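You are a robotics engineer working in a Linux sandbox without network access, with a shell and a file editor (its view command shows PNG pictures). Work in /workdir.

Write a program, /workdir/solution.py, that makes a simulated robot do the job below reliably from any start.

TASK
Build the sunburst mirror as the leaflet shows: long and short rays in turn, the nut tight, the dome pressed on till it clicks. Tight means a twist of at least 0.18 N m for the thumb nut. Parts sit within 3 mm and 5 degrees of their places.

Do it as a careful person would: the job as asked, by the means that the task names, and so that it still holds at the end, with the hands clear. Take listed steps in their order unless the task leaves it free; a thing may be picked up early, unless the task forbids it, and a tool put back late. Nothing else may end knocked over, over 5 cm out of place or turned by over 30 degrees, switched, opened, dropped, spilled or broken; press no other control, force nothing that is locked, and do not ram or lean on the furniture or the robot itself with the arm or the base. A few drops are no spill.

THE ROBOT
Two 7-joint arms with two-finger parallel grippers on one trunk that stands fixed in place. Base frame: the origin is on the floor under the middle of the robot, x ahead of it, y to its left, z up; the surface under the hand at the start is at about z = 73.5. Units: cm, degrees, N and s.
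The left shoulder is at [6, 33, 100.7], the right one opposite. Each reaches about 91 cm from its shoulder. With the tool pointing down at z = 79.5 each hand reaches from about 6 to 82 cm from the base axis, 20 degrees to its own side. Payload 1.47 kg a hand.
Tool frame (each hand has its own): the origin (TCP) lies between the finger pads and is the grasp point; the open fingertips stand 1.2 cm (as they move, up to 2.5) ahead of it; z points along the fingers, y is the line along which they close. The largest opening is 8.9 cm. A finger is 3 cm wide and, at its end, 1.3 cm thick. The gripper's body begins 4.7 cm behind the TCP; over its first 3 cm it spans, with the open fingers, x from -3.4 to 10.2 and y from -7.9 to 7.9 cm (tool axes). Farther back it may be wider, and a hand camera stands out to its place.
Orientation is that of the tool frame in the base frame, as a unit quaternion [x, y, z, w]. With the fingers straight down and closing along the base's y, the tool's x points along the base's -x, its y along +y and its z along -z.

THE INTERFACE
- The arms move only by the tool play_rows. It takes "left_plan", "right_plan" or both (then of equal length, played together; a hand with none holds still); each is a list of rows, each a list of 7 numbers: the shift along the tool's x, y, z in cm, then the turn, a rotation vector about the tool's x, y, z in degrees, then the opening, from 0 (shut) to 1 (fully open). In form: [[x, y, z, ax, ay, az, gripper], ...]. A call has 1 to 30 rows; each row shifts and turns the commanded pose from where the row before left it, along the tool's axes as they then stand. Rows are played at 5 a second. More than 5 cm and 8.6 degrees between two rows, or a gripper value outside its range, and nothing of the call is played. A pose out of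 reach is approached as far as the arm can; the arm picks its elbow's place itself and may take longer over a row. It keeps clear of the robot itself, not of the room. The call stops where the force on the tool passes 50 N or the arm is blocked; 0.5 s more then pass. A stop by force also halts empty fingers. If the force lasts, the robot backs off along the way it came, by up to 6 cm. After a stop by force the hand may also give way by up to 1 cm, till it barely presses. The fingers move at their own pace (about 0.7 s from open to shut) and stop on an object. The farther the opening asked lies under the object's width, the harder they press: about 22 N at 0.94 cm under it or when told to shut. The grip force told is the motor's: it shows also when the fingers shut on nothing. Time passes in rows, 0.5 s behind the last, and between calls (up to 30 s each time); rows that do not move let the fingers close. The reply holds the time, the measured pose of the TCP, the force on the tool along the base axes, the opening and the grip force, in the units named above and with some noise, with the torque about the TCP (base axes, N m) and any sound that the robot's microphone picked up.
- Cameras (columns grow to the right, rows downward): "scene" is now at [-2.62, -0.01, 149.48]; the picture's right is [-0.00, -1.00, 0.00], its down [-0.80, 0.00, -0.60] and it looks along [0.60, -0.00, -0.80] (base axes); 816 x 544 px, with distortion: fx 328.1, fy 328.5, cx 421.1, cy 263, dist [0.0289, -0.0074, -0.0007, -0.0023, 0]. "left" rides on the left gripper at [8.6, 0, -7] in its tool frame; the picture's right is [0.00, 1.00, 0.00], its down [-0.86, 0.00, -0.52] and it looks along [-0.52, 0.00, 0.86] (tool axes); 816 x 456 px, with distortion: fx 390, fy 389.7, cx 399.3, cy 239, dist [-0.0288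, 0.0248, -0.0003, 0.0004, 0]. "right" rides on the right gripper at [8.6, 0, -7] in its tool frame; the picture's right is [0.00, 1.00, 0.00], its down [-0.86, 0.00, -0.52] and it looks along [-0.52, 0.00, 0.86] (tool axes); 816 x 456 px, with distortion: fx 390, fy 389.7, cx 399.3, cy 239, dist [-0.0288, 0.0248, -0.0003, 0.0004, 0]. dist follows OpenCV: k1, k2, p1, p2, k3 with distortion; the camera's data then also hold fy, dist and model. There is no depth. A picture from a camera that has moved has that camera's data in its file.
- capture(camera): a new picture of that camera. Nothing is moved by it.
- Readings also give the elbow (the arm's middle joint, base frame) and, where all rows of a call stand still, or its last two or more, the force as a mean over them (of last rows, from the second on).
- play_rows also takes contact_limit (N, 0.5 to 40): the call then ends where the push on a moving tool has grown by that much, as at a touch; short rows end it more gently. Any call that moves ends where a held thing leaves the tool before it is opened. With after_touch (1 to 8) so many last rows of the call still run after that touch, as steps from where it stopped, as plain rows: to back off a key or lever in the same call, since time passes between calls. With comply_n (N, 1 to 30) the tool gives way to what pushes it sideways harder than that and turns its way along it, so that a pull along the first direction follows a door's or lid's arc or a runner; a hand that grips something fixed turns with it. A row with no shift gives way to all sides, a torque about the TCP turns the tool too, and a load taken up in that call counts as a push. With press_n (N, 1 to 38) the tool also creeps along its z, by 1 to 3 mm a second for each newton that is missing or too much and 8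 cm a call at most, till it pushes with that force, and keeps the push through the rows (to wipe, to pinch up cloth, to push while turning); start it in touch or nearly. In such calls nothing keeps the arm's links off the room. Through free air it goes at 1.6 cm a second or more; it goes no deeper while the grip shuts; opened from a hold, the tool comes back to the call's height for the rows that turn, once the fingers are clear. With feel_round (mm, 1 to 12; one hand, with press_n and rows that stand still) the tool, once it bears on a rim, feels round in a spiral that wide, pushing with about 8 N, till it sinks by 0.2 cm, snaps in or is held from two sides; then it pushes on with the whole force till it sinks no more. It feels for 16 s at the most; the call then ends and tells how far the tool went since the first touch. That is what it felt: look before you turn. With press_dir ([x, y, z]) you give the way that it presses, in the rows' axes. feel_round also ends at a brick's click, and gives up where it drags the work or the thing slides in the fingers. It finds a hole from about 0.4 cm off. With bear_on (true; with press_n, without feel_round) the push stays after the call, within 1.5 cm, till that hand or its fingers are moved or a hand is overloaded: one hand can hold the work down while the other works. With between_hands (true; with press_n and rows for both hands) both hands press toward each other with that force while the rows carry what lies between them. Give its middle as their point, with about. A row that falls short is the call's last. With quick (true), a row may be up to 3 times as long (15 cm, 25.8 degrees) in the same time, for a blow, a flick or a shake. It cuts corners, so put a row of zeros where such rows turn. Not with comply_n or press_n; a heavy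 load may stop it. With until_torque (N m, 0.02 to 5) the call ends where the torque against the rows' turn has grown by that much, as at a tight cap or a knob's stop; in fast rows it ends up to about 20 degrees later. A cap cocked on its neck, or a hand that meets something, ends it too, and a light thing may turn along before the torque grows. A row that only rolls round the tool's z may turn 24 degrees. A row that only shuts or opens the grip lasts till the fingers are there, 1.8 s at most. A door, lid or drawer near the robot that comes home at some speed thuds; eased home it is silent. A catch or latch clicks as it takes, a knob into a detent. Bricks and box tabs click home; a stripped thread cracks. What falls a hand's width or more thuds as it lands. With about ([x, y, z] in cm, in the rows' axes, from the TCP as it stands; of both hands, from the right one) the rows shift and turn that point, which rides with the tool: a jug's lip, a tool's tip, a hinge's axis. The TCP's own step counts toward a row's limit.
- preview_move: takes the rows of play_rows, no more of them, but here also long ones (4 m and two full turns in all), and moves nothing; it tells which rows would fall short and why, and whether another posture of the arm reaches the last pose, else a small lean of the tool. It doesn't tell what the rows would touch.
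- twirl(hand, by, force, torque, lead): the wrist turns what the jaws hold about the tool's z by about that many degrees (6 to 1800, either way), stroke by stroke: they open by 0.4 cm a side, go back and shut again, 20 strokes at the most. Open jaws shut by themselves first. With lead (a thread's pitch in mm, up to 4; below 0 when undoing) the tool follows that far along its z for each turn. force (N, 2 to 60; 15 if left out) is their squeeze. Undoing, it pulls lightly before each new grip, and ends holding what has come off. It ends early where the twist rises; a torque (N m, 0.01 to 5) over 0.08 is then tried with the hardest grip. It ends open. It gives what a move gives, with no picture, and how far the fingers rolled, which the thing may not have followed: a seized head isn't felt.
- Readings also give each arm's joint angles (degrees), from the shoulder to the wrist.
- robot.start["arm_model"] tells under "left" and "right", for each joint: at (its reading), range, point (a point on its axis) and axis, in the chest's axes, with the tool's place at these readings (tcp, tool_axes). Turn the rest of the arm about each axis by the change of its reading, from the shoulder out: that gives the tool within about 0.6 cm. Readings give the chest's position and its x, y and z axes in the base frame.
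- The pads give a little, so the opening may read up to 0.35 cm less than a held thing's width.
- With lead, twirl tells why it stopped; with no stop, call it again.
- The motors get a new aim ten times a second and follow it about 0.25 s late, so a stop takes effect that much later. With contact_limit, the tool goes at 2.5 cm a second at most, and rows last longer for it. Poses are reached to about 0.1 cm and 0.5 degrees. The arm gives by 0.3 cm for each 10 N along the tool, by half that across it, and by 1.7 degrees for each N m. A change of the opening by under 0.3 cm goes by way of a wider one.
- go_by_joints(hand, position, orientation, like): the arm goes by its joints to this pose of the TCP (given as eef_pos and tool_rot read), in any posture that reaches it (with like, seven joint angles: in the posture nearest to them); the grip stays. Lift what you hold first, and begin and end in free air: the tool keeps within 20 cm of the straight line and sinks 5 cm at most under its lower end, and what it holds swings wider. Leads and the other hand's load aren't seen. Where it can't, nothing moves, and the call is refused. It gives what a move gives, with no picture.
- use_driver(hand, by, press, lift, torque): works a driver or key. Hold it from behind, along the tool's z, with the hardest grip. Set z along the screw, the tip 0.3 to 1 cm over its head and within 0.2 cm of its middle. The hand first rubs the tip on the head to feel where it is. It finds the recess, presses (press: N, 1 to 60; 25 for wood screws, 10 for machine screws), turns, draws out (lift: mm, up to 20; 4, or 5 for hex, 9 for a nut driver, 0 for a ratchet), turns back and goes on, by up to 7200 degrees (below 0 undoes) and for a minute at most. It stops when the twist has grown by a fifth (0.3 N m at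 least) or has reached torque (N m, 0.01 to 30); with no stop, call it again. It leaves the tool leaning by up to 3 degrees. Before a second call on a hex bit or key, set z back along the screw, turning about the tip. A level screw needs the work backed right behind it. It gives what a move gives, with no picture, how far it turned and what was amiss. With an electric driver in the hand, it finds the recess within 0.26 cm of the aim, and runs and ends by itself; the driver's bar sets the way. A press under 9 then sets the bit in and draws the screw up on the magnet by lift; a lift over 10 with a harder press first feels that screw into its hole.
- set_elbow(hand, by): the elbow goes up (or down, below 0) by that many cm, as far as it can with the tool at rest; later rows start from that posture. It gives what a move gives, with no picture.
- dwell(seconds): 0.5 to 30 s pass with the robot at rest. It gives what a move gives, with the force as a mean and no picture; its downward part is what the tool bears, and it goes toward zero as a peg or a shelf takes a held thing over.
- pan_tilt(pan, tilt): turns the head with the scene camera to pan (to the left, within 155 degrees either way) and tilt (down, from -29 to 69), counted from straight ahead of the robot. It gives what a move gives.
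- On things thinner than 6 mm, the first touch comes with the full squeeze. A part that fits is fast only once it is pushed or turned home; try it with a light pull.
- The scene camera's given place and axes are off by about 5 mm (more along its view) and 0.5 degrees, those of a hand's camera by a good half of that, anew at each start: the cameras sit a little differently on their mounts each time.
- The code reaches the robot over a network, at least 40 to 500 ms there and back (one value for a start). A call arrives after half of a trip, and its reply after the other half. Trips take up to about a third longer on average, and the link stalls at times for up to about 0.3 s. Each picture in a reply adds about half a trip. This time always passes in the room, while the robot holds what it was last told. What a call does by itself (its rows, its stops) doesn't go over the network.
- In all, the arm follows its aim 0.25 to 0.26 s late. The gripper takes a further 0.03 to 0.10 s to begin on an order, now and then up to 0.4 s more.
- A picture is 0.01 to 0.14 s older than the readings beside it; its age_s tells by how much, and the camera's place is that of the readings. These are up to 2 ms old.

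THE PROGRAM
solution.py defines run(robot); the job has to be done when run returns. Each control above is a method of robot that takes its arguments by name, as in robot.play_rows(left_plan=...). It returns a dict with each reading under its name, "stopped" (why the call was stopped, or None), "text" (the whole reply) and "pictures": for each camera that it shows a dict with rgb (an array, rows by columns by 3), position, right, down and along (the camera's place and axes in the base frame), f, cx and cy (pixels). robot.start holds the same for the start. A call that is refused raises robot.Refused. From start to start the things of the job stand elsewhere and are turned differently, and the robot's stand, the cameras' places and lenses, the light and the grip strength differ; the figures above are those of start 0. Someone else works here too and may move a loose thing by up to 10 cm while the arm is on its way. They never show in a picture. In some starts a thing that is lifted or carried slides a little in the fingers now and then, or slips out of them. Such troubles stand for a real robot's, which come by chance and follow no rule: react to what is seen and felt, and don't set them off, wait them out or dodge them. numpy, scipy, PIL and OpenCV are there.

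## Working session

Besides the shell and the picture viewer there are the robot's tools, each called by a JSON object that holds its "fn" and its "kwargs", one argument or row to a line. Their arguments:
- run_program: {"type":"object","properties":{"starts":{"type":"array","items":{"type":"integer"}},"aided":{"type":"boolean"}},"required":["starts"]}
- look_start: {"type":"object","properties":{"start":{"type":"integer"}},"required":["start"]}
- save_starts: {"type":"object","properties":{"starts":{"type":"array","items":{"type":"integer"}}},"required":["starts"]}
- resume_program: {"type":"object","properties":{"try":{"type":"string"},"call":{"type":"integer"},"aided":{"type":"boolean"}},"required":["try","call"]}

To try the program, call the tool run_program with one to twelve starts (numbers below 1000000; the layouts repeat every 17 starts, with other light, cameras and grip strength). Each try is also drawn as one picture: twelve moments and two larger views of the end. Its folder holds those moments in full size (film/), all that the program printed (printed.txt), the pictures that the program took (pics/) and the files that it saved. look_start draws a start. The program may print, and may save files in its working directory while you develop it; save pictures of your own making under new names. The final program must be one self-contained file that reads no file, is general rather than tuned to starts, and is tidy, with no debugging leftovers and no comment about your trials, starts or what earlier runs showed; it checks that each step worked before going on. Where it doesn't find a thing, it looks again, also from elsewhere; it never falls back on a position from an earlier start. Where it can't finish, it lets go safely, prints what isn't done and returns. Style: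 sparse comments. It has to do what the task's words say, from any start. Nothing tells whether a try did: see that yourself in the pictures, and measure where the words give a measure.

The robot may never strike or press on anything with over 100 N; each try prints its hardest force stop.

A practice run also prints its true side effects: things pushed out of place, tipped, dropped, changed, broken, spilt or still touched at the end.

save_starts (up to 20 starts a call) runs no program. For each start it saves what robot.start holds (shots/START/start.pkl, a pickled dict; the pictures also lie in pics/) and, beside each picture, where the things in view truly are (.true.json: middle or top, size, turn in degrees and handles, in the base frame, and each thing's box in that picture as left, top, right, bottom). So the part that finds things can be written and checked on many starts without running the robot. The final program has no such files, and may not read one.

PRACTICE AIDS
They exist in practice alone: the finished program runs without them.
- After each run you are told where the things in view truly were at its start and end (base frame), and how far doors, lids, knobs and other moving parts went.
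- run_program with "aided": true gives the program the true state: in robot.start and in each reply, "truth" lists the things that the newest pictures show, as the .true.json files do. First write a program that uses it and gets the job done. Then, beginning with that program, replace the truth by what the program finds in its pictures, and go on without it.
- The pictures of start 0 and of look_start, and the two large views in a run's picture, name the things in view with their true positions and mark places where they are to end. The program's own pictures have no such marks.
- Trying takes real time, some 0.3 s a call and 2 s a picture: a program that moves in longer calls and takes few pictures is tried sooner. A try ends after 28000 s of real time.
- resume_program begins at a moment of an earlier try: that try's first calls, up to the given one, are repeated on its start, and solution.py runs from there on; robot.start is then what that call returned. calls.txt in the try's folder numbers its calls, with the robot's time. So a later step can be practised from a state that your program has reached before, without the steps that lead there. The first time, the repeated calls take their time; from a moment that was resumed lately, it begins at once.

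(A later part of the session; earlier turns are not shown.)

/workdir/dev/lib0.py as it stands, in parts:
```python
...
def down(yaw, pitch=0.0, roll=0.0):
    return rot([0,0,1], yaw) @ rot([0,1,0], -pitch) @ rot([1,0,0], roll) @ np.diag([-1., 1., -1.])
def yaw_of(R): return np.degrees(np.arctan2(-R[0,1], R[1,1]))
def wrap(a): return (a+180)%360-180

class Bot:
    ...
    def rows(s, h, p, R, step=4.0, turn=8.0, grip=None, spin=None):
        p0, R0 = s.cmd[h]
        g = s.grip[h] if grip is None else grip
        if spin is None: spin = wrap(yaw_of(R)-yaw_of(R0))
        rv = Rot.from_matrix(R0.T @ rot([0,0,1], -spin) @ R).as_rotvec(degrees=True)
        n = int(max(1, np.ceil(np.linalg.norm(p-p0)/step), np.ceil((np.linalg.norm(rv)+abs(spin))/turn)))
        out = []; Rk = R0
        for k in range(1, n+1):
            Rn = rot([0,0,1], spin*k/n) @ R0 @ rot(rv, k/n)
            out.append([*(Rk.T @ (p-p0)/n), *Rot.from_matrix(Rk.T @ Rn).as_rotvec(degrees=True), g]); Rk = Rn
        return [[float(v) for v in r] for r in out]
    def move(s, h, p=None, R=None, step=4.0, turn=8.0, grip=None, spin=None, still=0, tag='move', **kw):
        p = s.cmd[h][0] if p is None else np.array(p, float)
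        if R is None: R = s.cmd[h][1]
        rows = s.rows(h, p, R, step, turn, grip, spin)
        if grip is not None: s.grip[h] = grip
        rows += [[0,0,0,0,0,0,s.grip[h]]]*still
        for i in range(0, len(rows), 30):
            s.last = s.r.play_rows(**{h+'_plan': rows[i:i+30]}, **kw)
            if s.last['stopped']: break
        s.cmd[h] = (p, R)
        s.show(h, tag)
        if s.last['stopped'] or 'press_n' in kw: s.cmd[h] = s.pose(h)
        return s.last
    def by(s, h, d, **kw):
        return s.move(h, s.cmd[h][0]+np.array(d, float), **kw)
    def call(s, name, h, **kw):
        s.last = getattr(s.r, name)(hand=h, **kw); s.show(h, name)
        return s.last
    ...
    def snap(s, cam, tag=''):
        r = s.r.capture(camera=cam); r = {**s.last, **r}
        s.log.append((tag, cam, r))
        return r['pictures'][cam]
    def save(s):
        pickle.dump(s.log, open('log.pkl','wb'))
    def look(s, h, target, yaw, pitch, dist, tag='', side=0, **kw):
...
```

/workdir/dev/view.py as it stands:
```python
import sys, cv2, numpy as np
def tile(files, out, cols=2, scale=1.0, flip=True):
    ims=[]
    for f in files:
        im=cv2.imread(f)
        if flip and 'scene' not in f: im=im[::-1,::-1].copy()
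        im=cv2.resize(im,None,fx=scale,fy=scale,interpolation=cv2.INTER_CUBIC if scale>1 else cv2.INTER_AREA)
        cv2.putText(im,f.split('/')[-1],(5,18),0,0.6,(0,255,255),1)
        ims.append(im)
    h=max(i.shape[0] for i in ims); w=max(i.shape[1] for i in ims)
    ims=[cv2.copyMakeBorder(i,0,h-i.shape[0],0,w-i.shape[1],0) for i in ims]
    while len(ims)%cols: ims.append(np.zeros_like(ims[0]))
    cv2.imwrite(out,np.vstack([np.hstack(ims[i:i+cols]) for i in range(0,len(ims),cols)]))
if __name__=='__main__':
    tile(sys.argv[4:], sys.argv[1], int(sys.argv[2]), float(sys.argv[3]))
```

View /workdir/tmp/a.png

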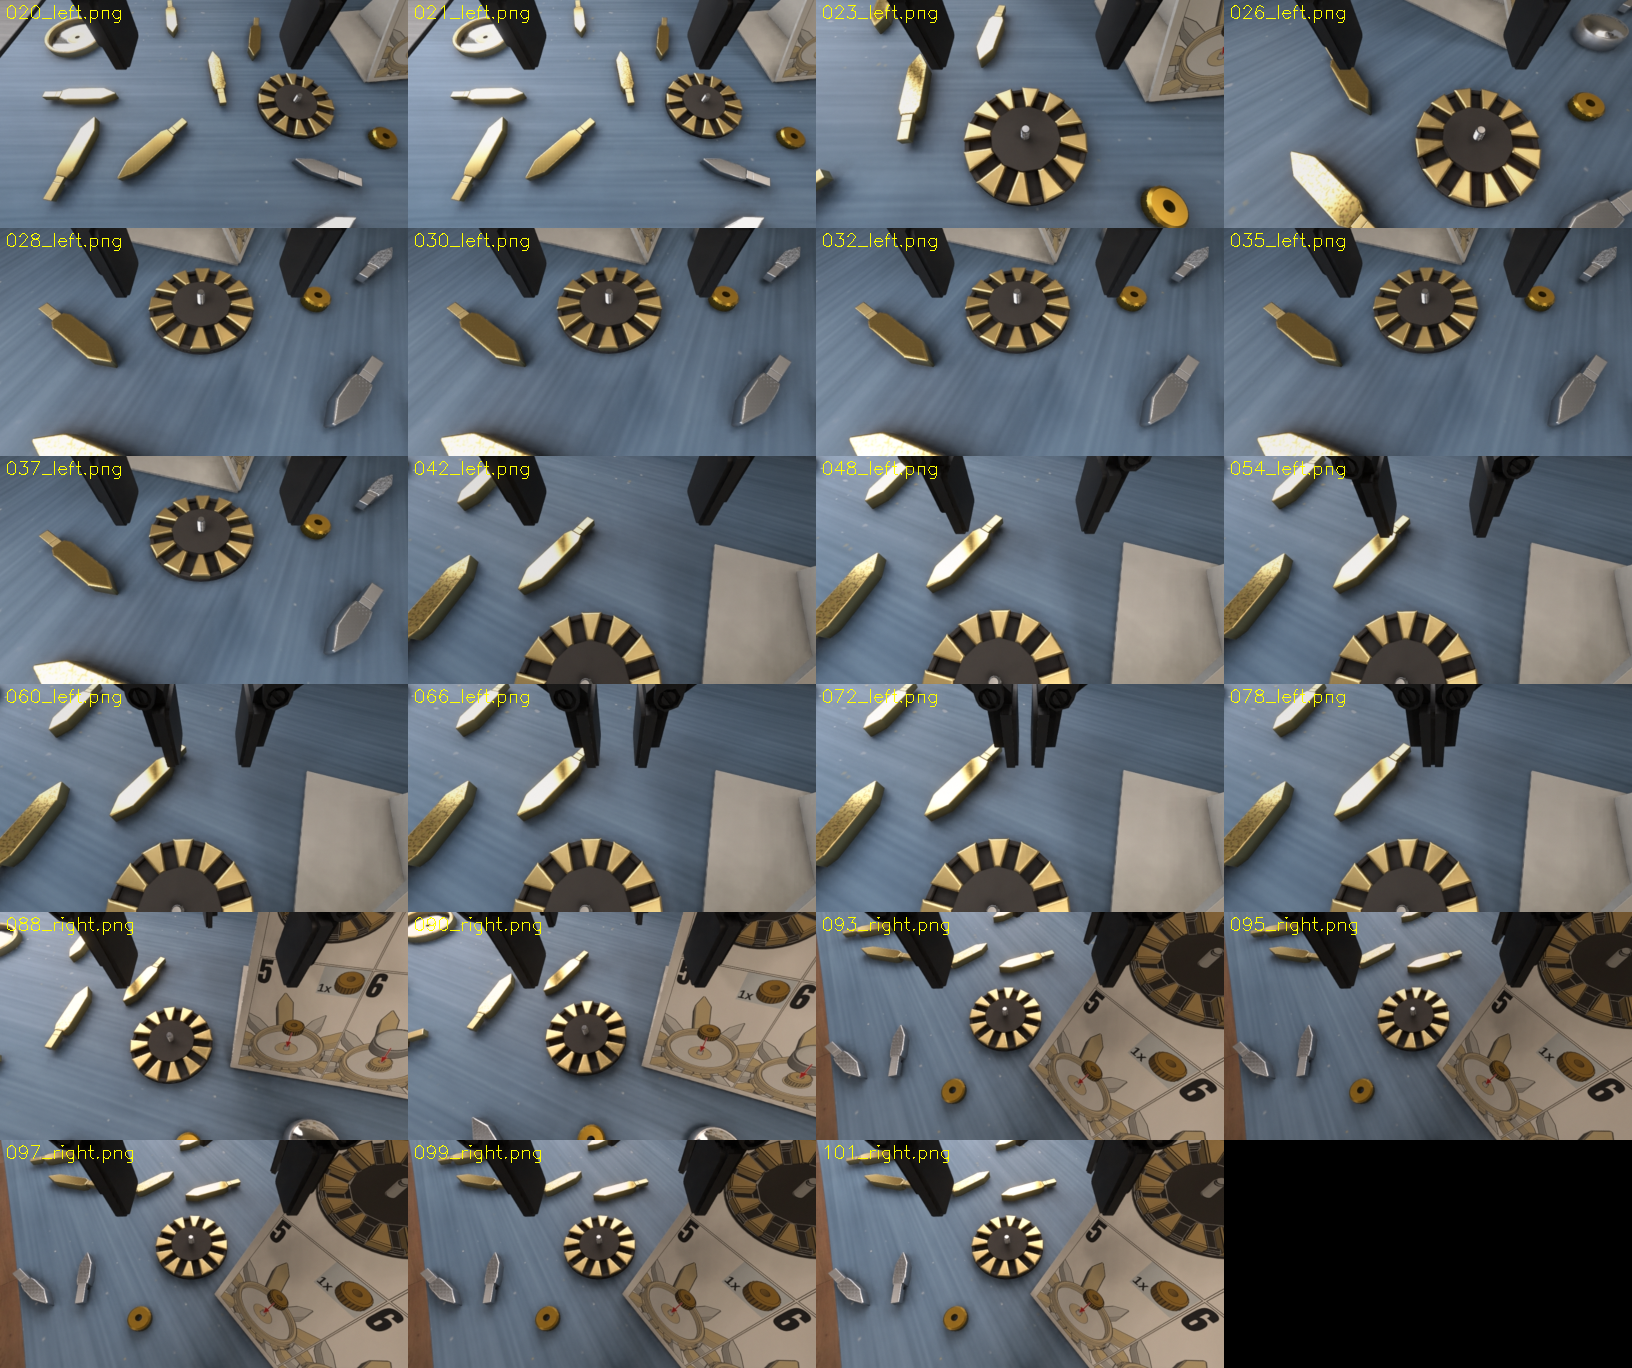

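```bash
cd /workdir; python3 - <<'EOF'
s=open('dev/lib0.py').read()
s=s.replace("if spin is None: spin = wrap(yaw_of(R)-yaw_of(R0))","""if spin is None:
            az = lambda q: np.degrees(np.arctan2(q[1]-(33 if h=='left' else -33), q[0]-6))
            j7 = s.last[h+'_joint angles'][6]*(1 if h=='left' else -1)
            r0 = j7+180+wrap(yaw_of(R0)-az(p0)-j7-180)
            r1 = (yaw_of(R)-az(p))%360
            spin = r1-r0+az(p)-az(p0)
            if abs(wrap(spin))<15 and abs(spin)>100 and np.linalg.norm(p-p0)<10: spin=wrap(spin)""")
s=s.replace("if s.last['stopped'] or 'press_n' in kw:","if s.last['stopped'] or 'press_n' in kw or 'out of reach' in s.last['text']:")
s=s.replace("if s.last['stopped']: break","if s.last['stopped'] or 'out of reach' in s.last['text']: break")
open('dev/lib0.py','w').write(s)
EOF
cat > dev/e2.py <<'EOF'
def find(b, name, near=None):
    T=[t for t in b.r.capture(camera='scene')['truth'] if name in t['name']]
    return T
def run(robot):
    b = Bot(robot); L='left'; Rr='right'
    b.move(Rr, [38,-38,104], down(-90))
    b.move(L, [48,15,92], down(0))
    H=[55,2.2,75]
    for yaw,pitch,dist,side in ((0,0,17,0),(45,0,17,4),(90,0,16,0),(135,0,22,-5),(180,0,24,0),(225,-15,20,0),(270,0,17,0)):
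        b.look(L,H,yaw,pitch,dist,'hub',side)
    b.call('set_elbow', L, by=20)
    b.move(L,[40,14,85],down(180))
    for g in (1,.75,.55,.4,.25,.1,0):
        b.move(L,[40,14,77],grip=g,still=3)
        b.snap(L,'finger')
        b.move(L,[40,14,73.5],step=.15,contact_limit=3,tag='touch')
        b.by(L,[0,0,0],still=2)
        b.by(L,[0,0,1])
    b.move(L,[40,14,95],grip=1)
    b.move(L,[40,40,100],down(90))
    b.move(Rr,[48,-10,92],down(-45))
    for yaw,pitch,dist,side in ((0,0,17,0),(-45,0,17,4),(-90,0,19,0),(-135,0,22,-5),(-180,0,26,0),(-225,-15,24,0),(-270,0,19,0)):
        b.look(Rr,H,yaw,pitch,dist,'hub',side)
    b.move(Rr,[42,-22,92],down(90))
    b.move(Rr,[42,-16,90],down(90,50))
    for g,yaw in ((1,180),(.3,180),(.3,90),(.3,270)):
        b.move(L,[42,16,92],down(yaw),grip=g,still=3)
        b.snap(Rr,'hand')
    b.save()
EOF
cat dev/lib0.py dev/e2.py > solution.py
```

```text
(no output)
```

{"fn": "run_program", "kwargs": {
  "starts": [0],
  "aided": true
}}

```text
start 0: the program ran to its end; ended at 121 s after 80 calls; force stops 0; side effects: none; picture: runs/005_start0/film.png
truly, at the start (base frame, cm): slotted mirror hub middle [55.0, 2.2, 74.9], turned -81.0 degrees; long gold ray middle [59.9, 13.8, 74.2], turned 8.0 degrees; short silver ray middle [43.7, -17.4, 74.2], turned -112.0 degrees; long gold ray middle [47.8, 22.3, 74.2], turned 136.0 degrees; short silver ray middle [43.8, -36.8, 74.2], turned 32.0 degrees; long gold ray middle [46.8, 32.3, 74.2], turned -11.0 degrees; short silver ray middle [36.2, -27.4, 74.2], turned 90.0 degrees; long gold ray middle [56.2, 34.9, 74.2], turned -89.0 degrees; short silver ray middle [44.8, 0.7, 74.2], turned 69.0 degrees; long gold ray middle [69.7, 6.4, 74.2], turned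 170.0 degrees; short silver ray middle [38.4, 2.8, 74.2], turned -68.0 degrees; long gold ray middle [76.0, 22.9, 74.2], turned -171.0 degrees; short silver ray middle [52.1, -31.9, 74.2], turned -98.0 degrees; round mirror bezel middle [70.4, 40.8, 74.2], turned -119.0 degrees; thumb nut middle [49.3, -8.6, 74.1], turned 120.0 degrees; mirror dome middle [53.0, -20.8, 74.6], turned 110.0 degrees
truly, at the end (base frame, cm): slotted mirror hub middle [55.0, 2.2, 74.9], turned -81.0 degrees; long gold ray middle [59.9, 13.8, 74.2], turned 8.0 degrees; short silver ray middle [43.7, -17.4, 74.2], turned -112.0 degrees; long gold ray middle [47.8, 22.3, 74.2], turned 136.0 degrees; short silver ray middle [43.8, -36.8, 74.2], turned 32.0 degrees; long gold ray middle [46.8, 32.3, 74.2], turned -11.0 degrees; short silver ray middle [36.2, -27.4, 74.2], turned 90.0 degrees; long gold ray middle [56.2, 34.9, 74.2], turned -89.0 degrees; short silver ray middle [44.8, 0.7, 74.2], turned 69.0 degrees; long gold ray middle [69.7, 6.4, 74.2], turned 170.0 degrees; short silver ray middle [38.4, 2.8, 74.2], turned -68.0 degrees; long gold ray middle [76.0, 22.9, 74.2], turned -171.0 degrees; round mirror bezel middle [70.4, 40.8, 74.2], turned -119.0 degrees; thumb nut middle [49.3, -8.6, 74.1], turned 120.0 degrees; mirror dome middle [53.0, -20.8, 74.6], turned 110.0 degrees; leaflet middle [70.9, -30.6, 86.8], turned -84.0 degrees
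.01, -0.03, 0.0] op 8.92 0.1 j [  68    6  -40  119    5   56 -110] el [ 12. -28. 129.] t 83.3  
move r [57.16  2.22 83.73] err [0.08 0.02 0.03] [ 0.  -0.1 -0.1] F [0.2, -0.8, 0.9] T [0.0, 0.04, -0.02] op 8.92 0.1 j [  55   40  -27   86   20   58 -157] el [ 21. -16. 120.] t 85.2  
move r [59.29  3.59 83.79] err [-0.01  0.04  0.09] [-0.  -0.1  0.1] F [-0.6, 1.0, -0.2] T [0.02, -0.02, -0.01] op 8.92 0.0 j [  58   47  -34   77   27   64 -115] el [ 22. -14. 117.] t 87.5  
move r [54.95  0.88 85.7 ] err [-0.05 -0.    0.15] [ 0.  -0.5 -0. ] F [0.5, 0.1, 0.1] T [0.03, 0.04, -0.01] op 8.92 0.1 j [ 70  39 -45  93  31  61 -74] el [ 17. -14. 121.] t 89.7  
move r [51.39  5.61 88.4 ] err [ 0.04 -0.01  0.08] [ 0.  -0.1 -0.3] F [-0.4, 0.3, 0.0] T [0.02, -0.01, -0.03] op 8.92 0.0 j [ 80  40 -53  91  34  66 -25] el [ 14. -13. 121.] t 91.9  
move r [56.25  2.26 92.1 ] err [-0.12  0.06  0.09] [-0.1 -0.2  0.1] F [-0.1, 0.2, 0.5] T [-0.03, -0.01, -0.01] op 8.92 0.1 j [ 76  46 -61  81  40  76  13] el [ 16. -12. 119.] t 94.1  
move r [52.6   4.51 90.02] err [-0.03 -0.06  0.21] [-0.1 -0.3 -0.3] F [0.7, -0.8, -0.2] T [-0.03, 0.0, -0.02] op 8.92 0.0 j [ 95  55 -74  90  40  70  63] el [  9.  -8. 116.] t 96.9  
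move r [54.97  3.55 85.71] err [-0.03  0.03  0.16] [ 0.1 -0.1 -0.2] F [0.4, -0.5, -0.1] T [0.01, 0.01, 0.01] op 8.92 0.1 j [ 83  59 -71  86  57  76  97] el [ 14.  -8. 114.] t 99.5  
move r [ 42.   -21.88  92.15] err [0.   0.12 0.15] [ 0.2 -0.3  0. ] F [0.3, -0.7, 0.8] T [0.0, -0.01, -0.01] op 8.92 0.0 j [ 119   46 -112  137   45   72   70] el [  1. -13. 122.] t 102.1  
move r [ 41.97 -15.91  90.08] err [-0.03  0.09  0.08] [ 0.1 -0.1  0. ] F [0.5, 0.4, -0.3] T [0.0, 0.03, 0.0] op 8.92 0.0 j [ 116   15 -116  144   71   71   45] el [  8. -26. 130.] t 104.2  
move l [41.95 16.12 92.02] err [-0.05  0.12  0.02] [-0.5 -0.1  0. ] F [0.1, 1.0, 0.3] T [-0.01, -0.01, 0.02] op 8.88 0.0 j [ 49 -12 -24 136  -5  54  29] el [  7.  35. 131.] t 108.0  
move l [41.95 16.12 92.02] err [-0.05  0.12  0.02] [-0.5 -0.1  0. ] F [0.5, 0.0, -0.4] T [0.05, 0.02, 0.02] op 2.68 0.0 j [ 49 -12 -24 136  -5  54  29] el [  7.  35. 131.] t 110.4  
move l [41.95 16.01 91.97] err [-0.05  0.01 -0.03] [-0.2  0.1  0.2] F [0.3, 0.1, -0.7] T [0.01, -0.02, 0.03] op 2.68 0.0 j [ 60 -12 -33 136  -8  54 -58] el [  7.  36. 130.] t 114.4  
move l [41.93 16.08 91.94] err [-0.07  0.08 -0.06] [-0.2 -0.1  0.2] F [-0.4, -0.3, -0.4] T [-0.01, -0.02, 0.01] op 2.68 0.1 j [ 39 -11 -13 137  -3  54 118] el [  6.  34. 130.] t 120.7
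```

```bash
cd /workdir; R=$(ls -d runs/* | tail -1); cat $R/printed.txt | sed 's/ T \[[^]]*\]//' | grep -v '^move l \[[34][90]\.[0-9 ]* 1[34]' ; python3 dev/view.py tmp/a.png 4 0.5 $(ls $R/pics/*.png | grep -v 000_)
```

```text
move r [ 37.86 -37.97 103.97] err [-0.14  0.03 -0.03] [ 0.1 -0.2 -0.2] F [0.5, -0.2, 0.0] op 8.92 0.0 j [ 42 -42 -37 132 -24  83 -75] el [ -4. -46. 125.] t 3.1  
move l [48.03 15.1  92.27] err [0.03 0.1  0.27] [0.  0.1 0. ] F [-0.5, -0.1, 0.3] op 8.9 0.1 j [  38    0  -15  124    0   56 -157] el [ 11.  31. 130.] t 4.4  
move l [57.11  2.31 83.73] err [0.03 0.11 0.03] [0. 0. 0.] F [-0.2, 0.5, 0.5] op 8.9 0.0 j [  39   32   -9   95    6   53 -153] el [ 22.  21. 123.] t 6.9  
move l [53.64  6.43 83.65] err [-0.01 -0.07 -0.05] [-0.2 -0.1 -0.2] F [-0.2, 0.0, -0.3] op 8.9 0.0 j [  46   24  -19  109   10   48 -113] el [ 19.  22. 125.] t 9.9  
move l [55.1   4.62 82.81] err [ 0.1  -0.05  0.03] [0.  0.  0.2] F [0.0, -0.3, -0.9] op 8.9 0.0 j [ 53  30 -26 103  17  50 -71] el [ 19.  19. 124.] t 12.1  
move l [58.47  5.74 88.27] err [ 0.05 -0.11 -0.05] [-0.2 -0.2  0.2] F [0.4, 0.0, 0.1] op 8.9 0.1 j [ 56  32 -36  93  21  61 -31] el [ 19.  18. 123.] t 14.4  
move l [55.63  2.05 90.21] err [ 0.03 -0.15  0.04] [ 0.1 -0.   0.2] F [1.0, 0.7, 0.5] op 8.9 0.1 j [ 67  33 -44  93  25  64  17] el [ 17.  17. 123.] t 16.6  
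move l [52.32 -0.61 85.89] err [ 0.06 -0.07  0.05] [ 0.1 -0.2  0.2] F [0.6, -0.1, 0.5] op 8.9 0.0 j [ 89  41 -58 102  23  53  70] el [ 11.  12. 121.] t 19.3  
move l [55.06  0.07 83.7 ] err [ 0.06 -0.05 -0.  ] [-0.2  0.   0.1] F [0.5, 0.3, -0.2] op 8.9 0.0 j [ 76  46 -55  94  42  63  99] el [ 16.  11. 119.] t 21.9  
set_elbow l [55.09  0.15 83.7 ] err [ 0.09  0.03 -0.  ] [ 0.2 -0.   0.2] F [-0.2, 0.1, -0.3] op 8.9 0.0 j [ 57  34 -28  96  19  55 112] el [ 19.  17. 122.] t 23.7  ['left hand out of reach, approached as far as the arm can: row 1']
touch l [40.06 13.96 74.75] err [ 0.06 -0.04  1.25] [ 0.2 -0.   0. ] F [-0.1, 0.2, -0.1] op 8.9 0.3 j [ 50  13 -19 145  10  23  22] el [ 15.  25. 128.] t 32.8 stopped in row 17 (left hand): the force on the tool changed by as much as was asked; the commanded pose now lies on the row's line, as far along as the tool got ["stopped in row 17 (left hand): the force on the tool changed by as much as was asked; the commanded pose now lies on the row's line, as far along as the tool got"]
touch l [39.95 13.91 75.46] err [-0.05 -0.09  1.96] [-0.   0.  -0.1] F [0.3, 0.1, 0.3] op 6.69 0.5 j [ 50  12 -19 146   9  24  23] el [ 14.  26. 128.] t 40.2 stopped in row 13 (left hand): the force on the tool changed by as much as was asked; the commanded pose now lies on the row's line, as far along as the tool got ["stopped in row 13 (left hand): the force on the tool changed by as much as was asked; the commanded pose now lies on the row's line, as far along as the tool got"]
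touch l [40.01 14.09 75.83] err [0.01 0.09 2.33] [0. 0. 0.] F [0.2, 0.9, 1.1] op 4.9 0.1 j [ 50  11 -20 146   8  24  23] el [ 14.  26. 129.] t 46.8 stopped in row 9 (left hand): the force on the tool changed by as much as was asked; the commanded pose now lies on the row's line, as far along as the tool got ["stopped in row 9 (left hand): the force on the tool changed by as much as was asked; the commanded pose now lies on the row's line, as far along as the tool got"]
touch l [40.06 14.03 75.99] err [0.06 0.03 2.49] [0. 0. 0.] F [0.1, 0.0, -0.2] op 3.61 0.1 j [ 50  11 -19 146   8  25  23] el [ 14.  26. 129.] t 53.5 stopped in row 9 (left hand): the force on the tool changed by as much as was asked; the commanded pose now lies on the row's line, as far along as the tool got ["stopped in row 9 (left hand): the force on the tool changed by as much as was asked; the commanded pose now lies on the row's line, as far along as the tool got"]
touch l [39.96 14.   76.03] err [-0.04  0.    2.53] [0. 0. 0.] F [0.3, 0.6, 0.9] op 2.21 0.0 j [ 50  10 -19 146   8  25  24] el [ 14.  27. 129.] t 60.2 stopped in row 8 (left hand): the force on the tool changed by as much as was asked; the commanded pose now lies on the row's line, as far along as the tool got ["stopped in row 8 (left hand): the force on the tool changed by as much as was asked; the commanded pose now lies on the row's line, as far along as the tool got"]
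touch l [39.97 14.   76.  ] err [-0.03  0.    2.5 ] [0. 0. 0.] F [0.4, 0.7, 0.2] op 0.79 0.1 j [ 50  10 -19 146   8  25  24] el [ 14.  26. 129.] t 66.9 stopped in row 8 (left hand): the force on the tool changed by as much as was asked; the commanded pose now lies on the row's line, as far along as the tool got ["stopped in row 8 (left hand): the force on the tool changed by as much as was asked; the commanded pose now lies on the row's line, as far along as the tool got"]
touch l [40.01 13.99 75.92] err [ 0.01 -0.01  2.42] [0. 0. 0.] F [0.0, -0.2, 0.7] op 0.0 18.2 j [ 49  11 -19 146   8  25  24] el [ 14.  26. 129.] t 73.7 stopped in row 9 (left hand): the force on the tool changed by as much as was asked; the commanded pose now lies on the row's line, as far along as the tool got ["stopped in row 9 (left hand): the force on the tool changed by as much as was asked; the commanded pose now lies on the row's line, as far along as the tool got"]
move l [39.81 40.   99.91] err [-0.19  0.   -0.09] [-0.1 -0.2 -0.1] F [0.6, 0.1, 0.4] op 8.88 0.1 j [ 50 -43 -48 134 -31  79 -73] el [ -2.  49. 125.] t 80.8  
move r [ 48.24 -10.08  92.13] err [ 0.24 -0.08  0.13] [-0.1 -0.2 -0. ] F [0.9, -0.1, -0.3] op 8.92 0.1 j [  68    6  -40  119    5   56 -110] el [ 12. -28. 129.] t 83.3  
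move r [57.16  2.22 83.73] err [0.08 0.02 0.03] [ 0.  -0.1 -0.1] F [0.2, -0.8, 0.9] op 8.92 0.1 j [  55   40  -27   86   20   58 -157] el [ 21. -16. 120.] t 85.2  
move r [59.29  3.59 83.79] err [-0.01  0.04  0.09] [-0.  -0.1  0.1] F [-0.6, 1.0, -0.2] op 8.92 0.0 j [  58   47  -34   77   27   64 -115] el [ 22. -14. 117.] t 87.5  
move r [54.95  0.88 85.7 ] err [-0.05 -0.    0.15] [ 0.  -0.5 -0. ] F [0.5, 0.1, 0.1] op 8.92 0.1 j [ 70  39 -45  93  31  61 -74] el [ 17. -14. 121.] t 89.7  
move r [51.39  5.61 88.4 ] err [ 0.04 -0.01  0.08] [ 0.  -0.1 -0.3] F [-0.4, 0.3, 0.0] op 8.92 0.0 j [ 80  40 -53  91  34  66 -25] el [ 14. -13. 121.] t 91.9  
move r [56.25  2.26 92.1 ] err [-0.12  0.06  0.09] [-0.1 -0.2  0.1] F [-0.1, 0.2, 0.5] op 8.92 0.1 j [ 76  46 -61  81  40  76  13] el [ 16. -12. 119.] t 94.1  
move r [52.6   4.51 90.02] err [-0.03 -0.06  0.21] [-0.1 -0.3 -0.3] F [0.7, -0.8, -0.2] op 8.92 0.0 j [ 95  55 -74  90  40  70  63] el [  9.  -8. 116.] t 96.9  
move r [54.97  3.55 85.71] err [-0.03  0.03  0.16] [ 0.1 -0.1 -0.2] F [0.4, -0.5, -0.1] op 8.92 0.1 j [ 83  59 -71  86  57  76  97] el [ 14.  -8. 114.] t 99.5  
move r [ 42.   -21.88  92.15] err [0.   0.12 0.15] [ 0.2 -0.3  0. ] F [0.3, -0.7, 0.8] op 8.92 0.0 j [ 119   46 -112  137   45   72   70] el [  1. -13. 122.] t 102.1  
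move r [ 41.97 -15.91  90.08] err [-0.03  0.09  0.08] [ 0.1 -0.1  0. ] F [0.5, 0.4, -0.3] op 8.92 0.0 j [ 116   15 -116  144   71   71   45] el [  8. -26. 130.] t 104.2  
move l [41.95 16.12 92.02] err [-0.05  0.12  0.02] [-0.5 -0.1  0. ] F [0.1, 1.0, 0.3] op 8.88 0.0 j [ 49 -12 -24 136  -5  54  29] el [  7.  35. 131.] t 108.0  
move l [41.95 16.12 92.02] err [-0.05  0.12  0.02] [-0.5 -0.1  0. ] F [0.5, 0.0, -0.4] op 2.68 0.0 j [ 49 -12 -24 136  -5  54  29] el [  7.  35. 131.] t 110.4  
move l [41.95 16.01 91.97] err [-0.05  0.01 -0.03] [-0.2  0.1  0.2] F [0.3, 0.1, -0.7] op 2.68 0.0 j [ 60 -12 -33 136  -8  54 -58] el [  7.  36. 130.] t 114.4  
move l [41.93 16.08 91.94] err [-0.07  0.08 -0.06] [-0.2 -0.1  0.2] F [-0.4, -0.3, -0.4] op 2.68 0.1 j [ 39 -11 -13 137  -3  54 118] el [  6.  34. 130.] t 120.7  
```

```bash
cd /workdir; R=runs/005_start0; python3 dev/view.py tmp/b.png 2 1 $(ls $R/pics/*right.png | tail -4)
```

```text
(no output)
```

View /workdir/tmp/a.png

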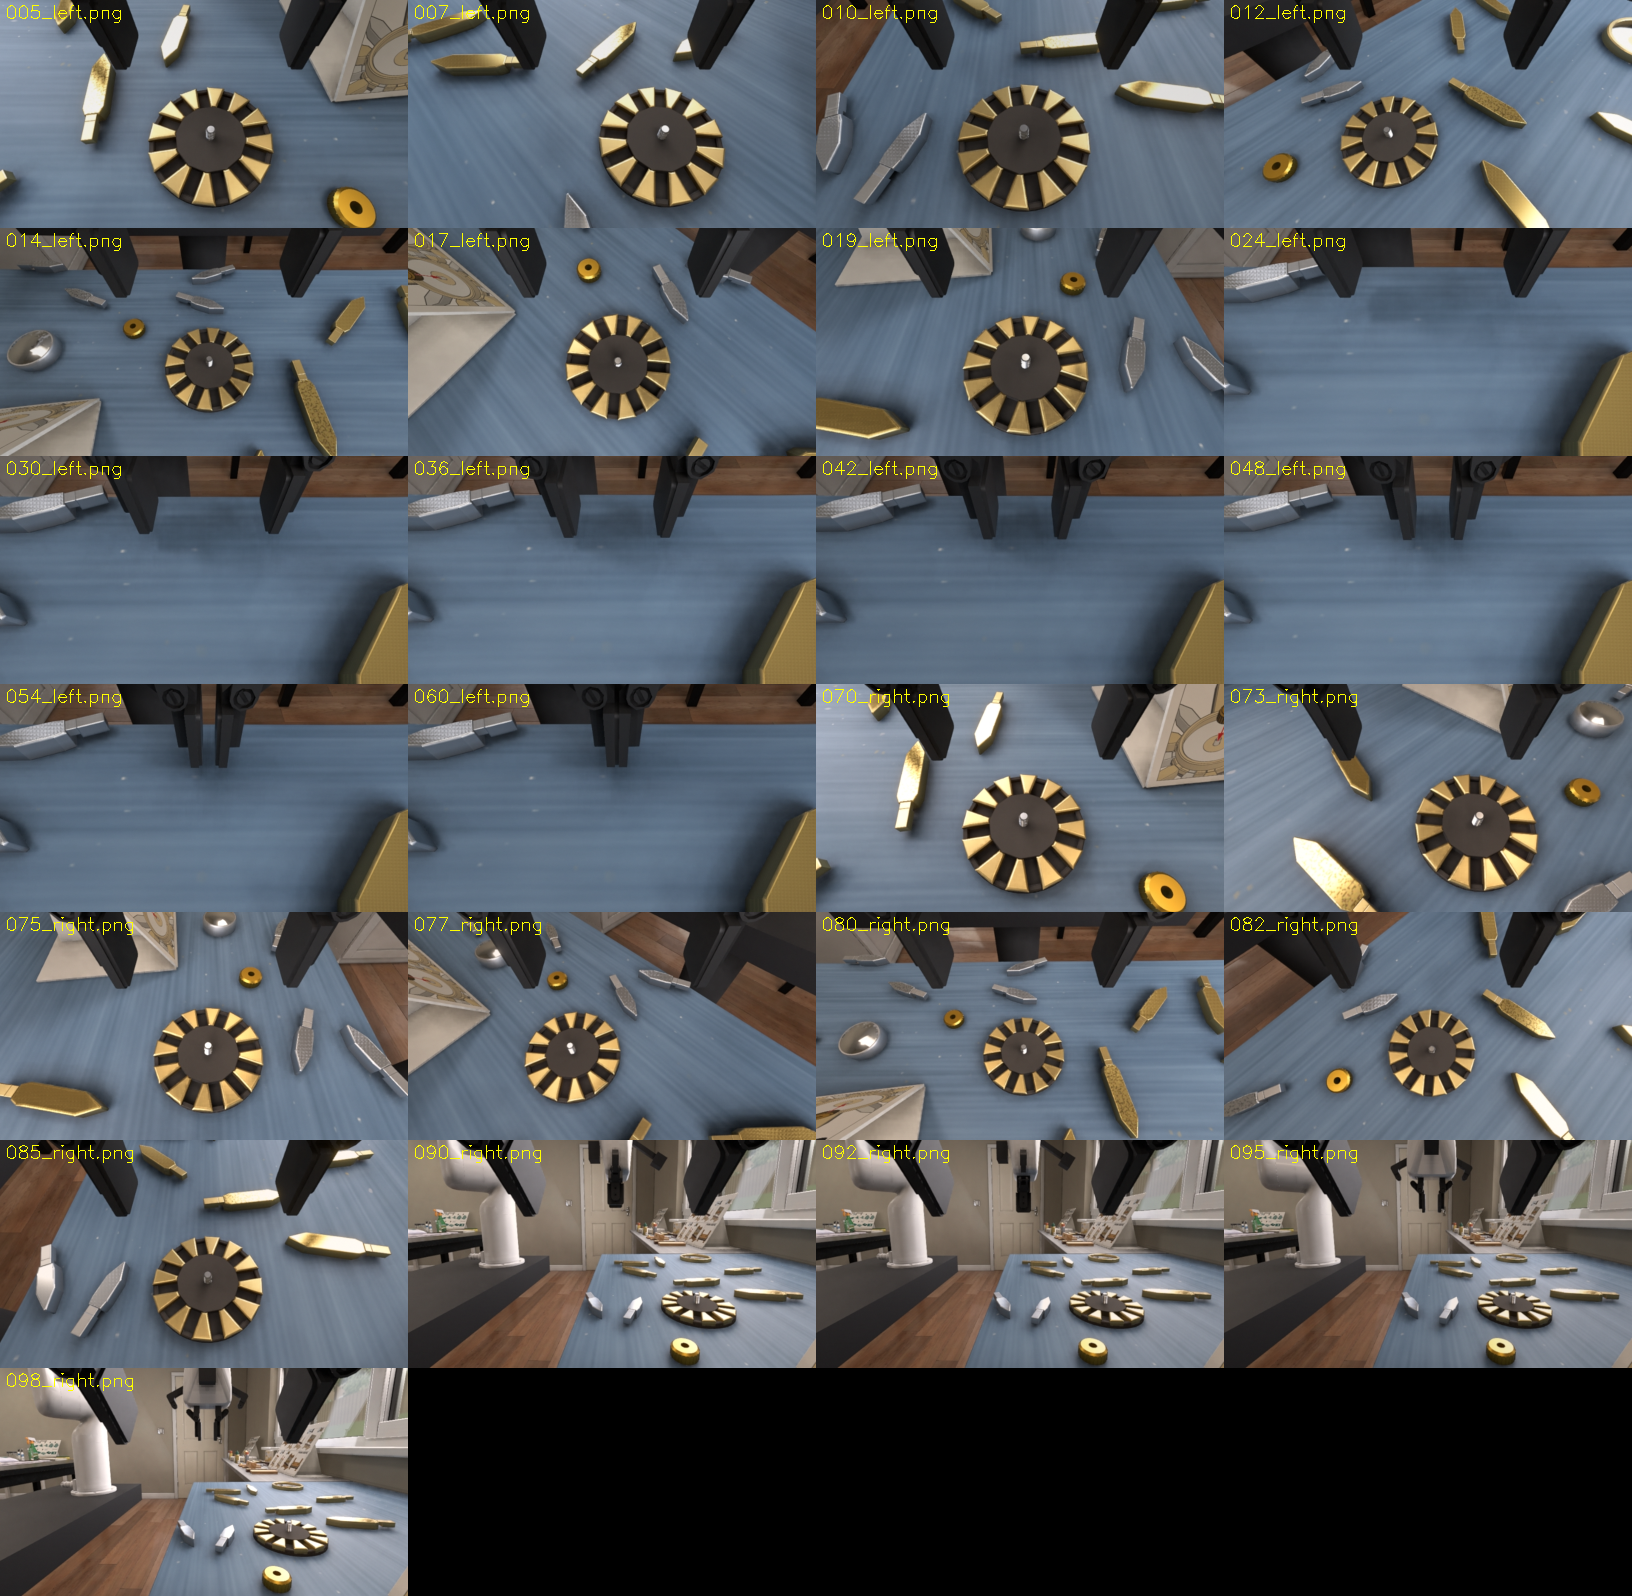

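View /workdir/tmp/b.png

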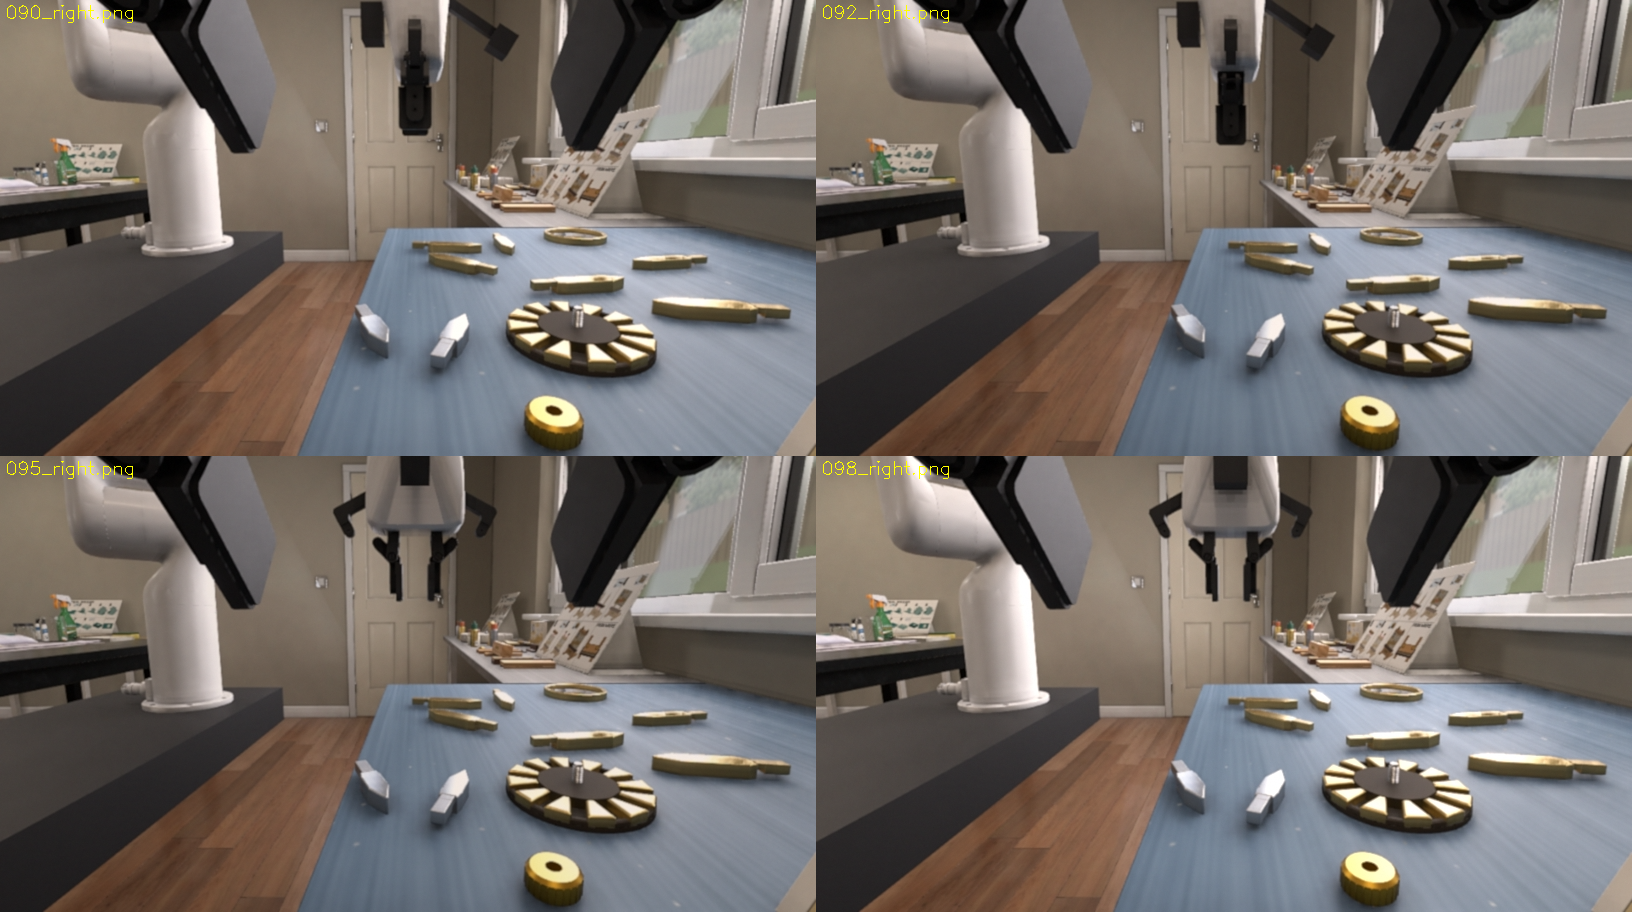

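```bash
cd /workdir; python3 -c "
import cv2, numpy as np
def z(f,x0,y0,w,h,s,g=0.7):
    im=cv2.imread(f)[::-1,::-1][y0:y0+h,x0:x0+w]
    im=(255*(im/255.)**g).astype(np.uint8)
    return cv2.resize(im,None,fx=s,fy=s,interpolation=cv2.INTER_CUBIC)
a=z('runs/003_start0/pics/034_left.png',300,215,250,185,6)
b=z('runs/003_start0/pics/017_right.png',0,60,300,230,5)
cv2.imwrite('tmp/a.png',a); cv2.imwrite('tmp/b.png',b)
cv2.imwrite('tmp/c.png',z('runs/005_start0/pics/010_left.png',270,160,300,270,5))
"
```

```text
(no output)
```

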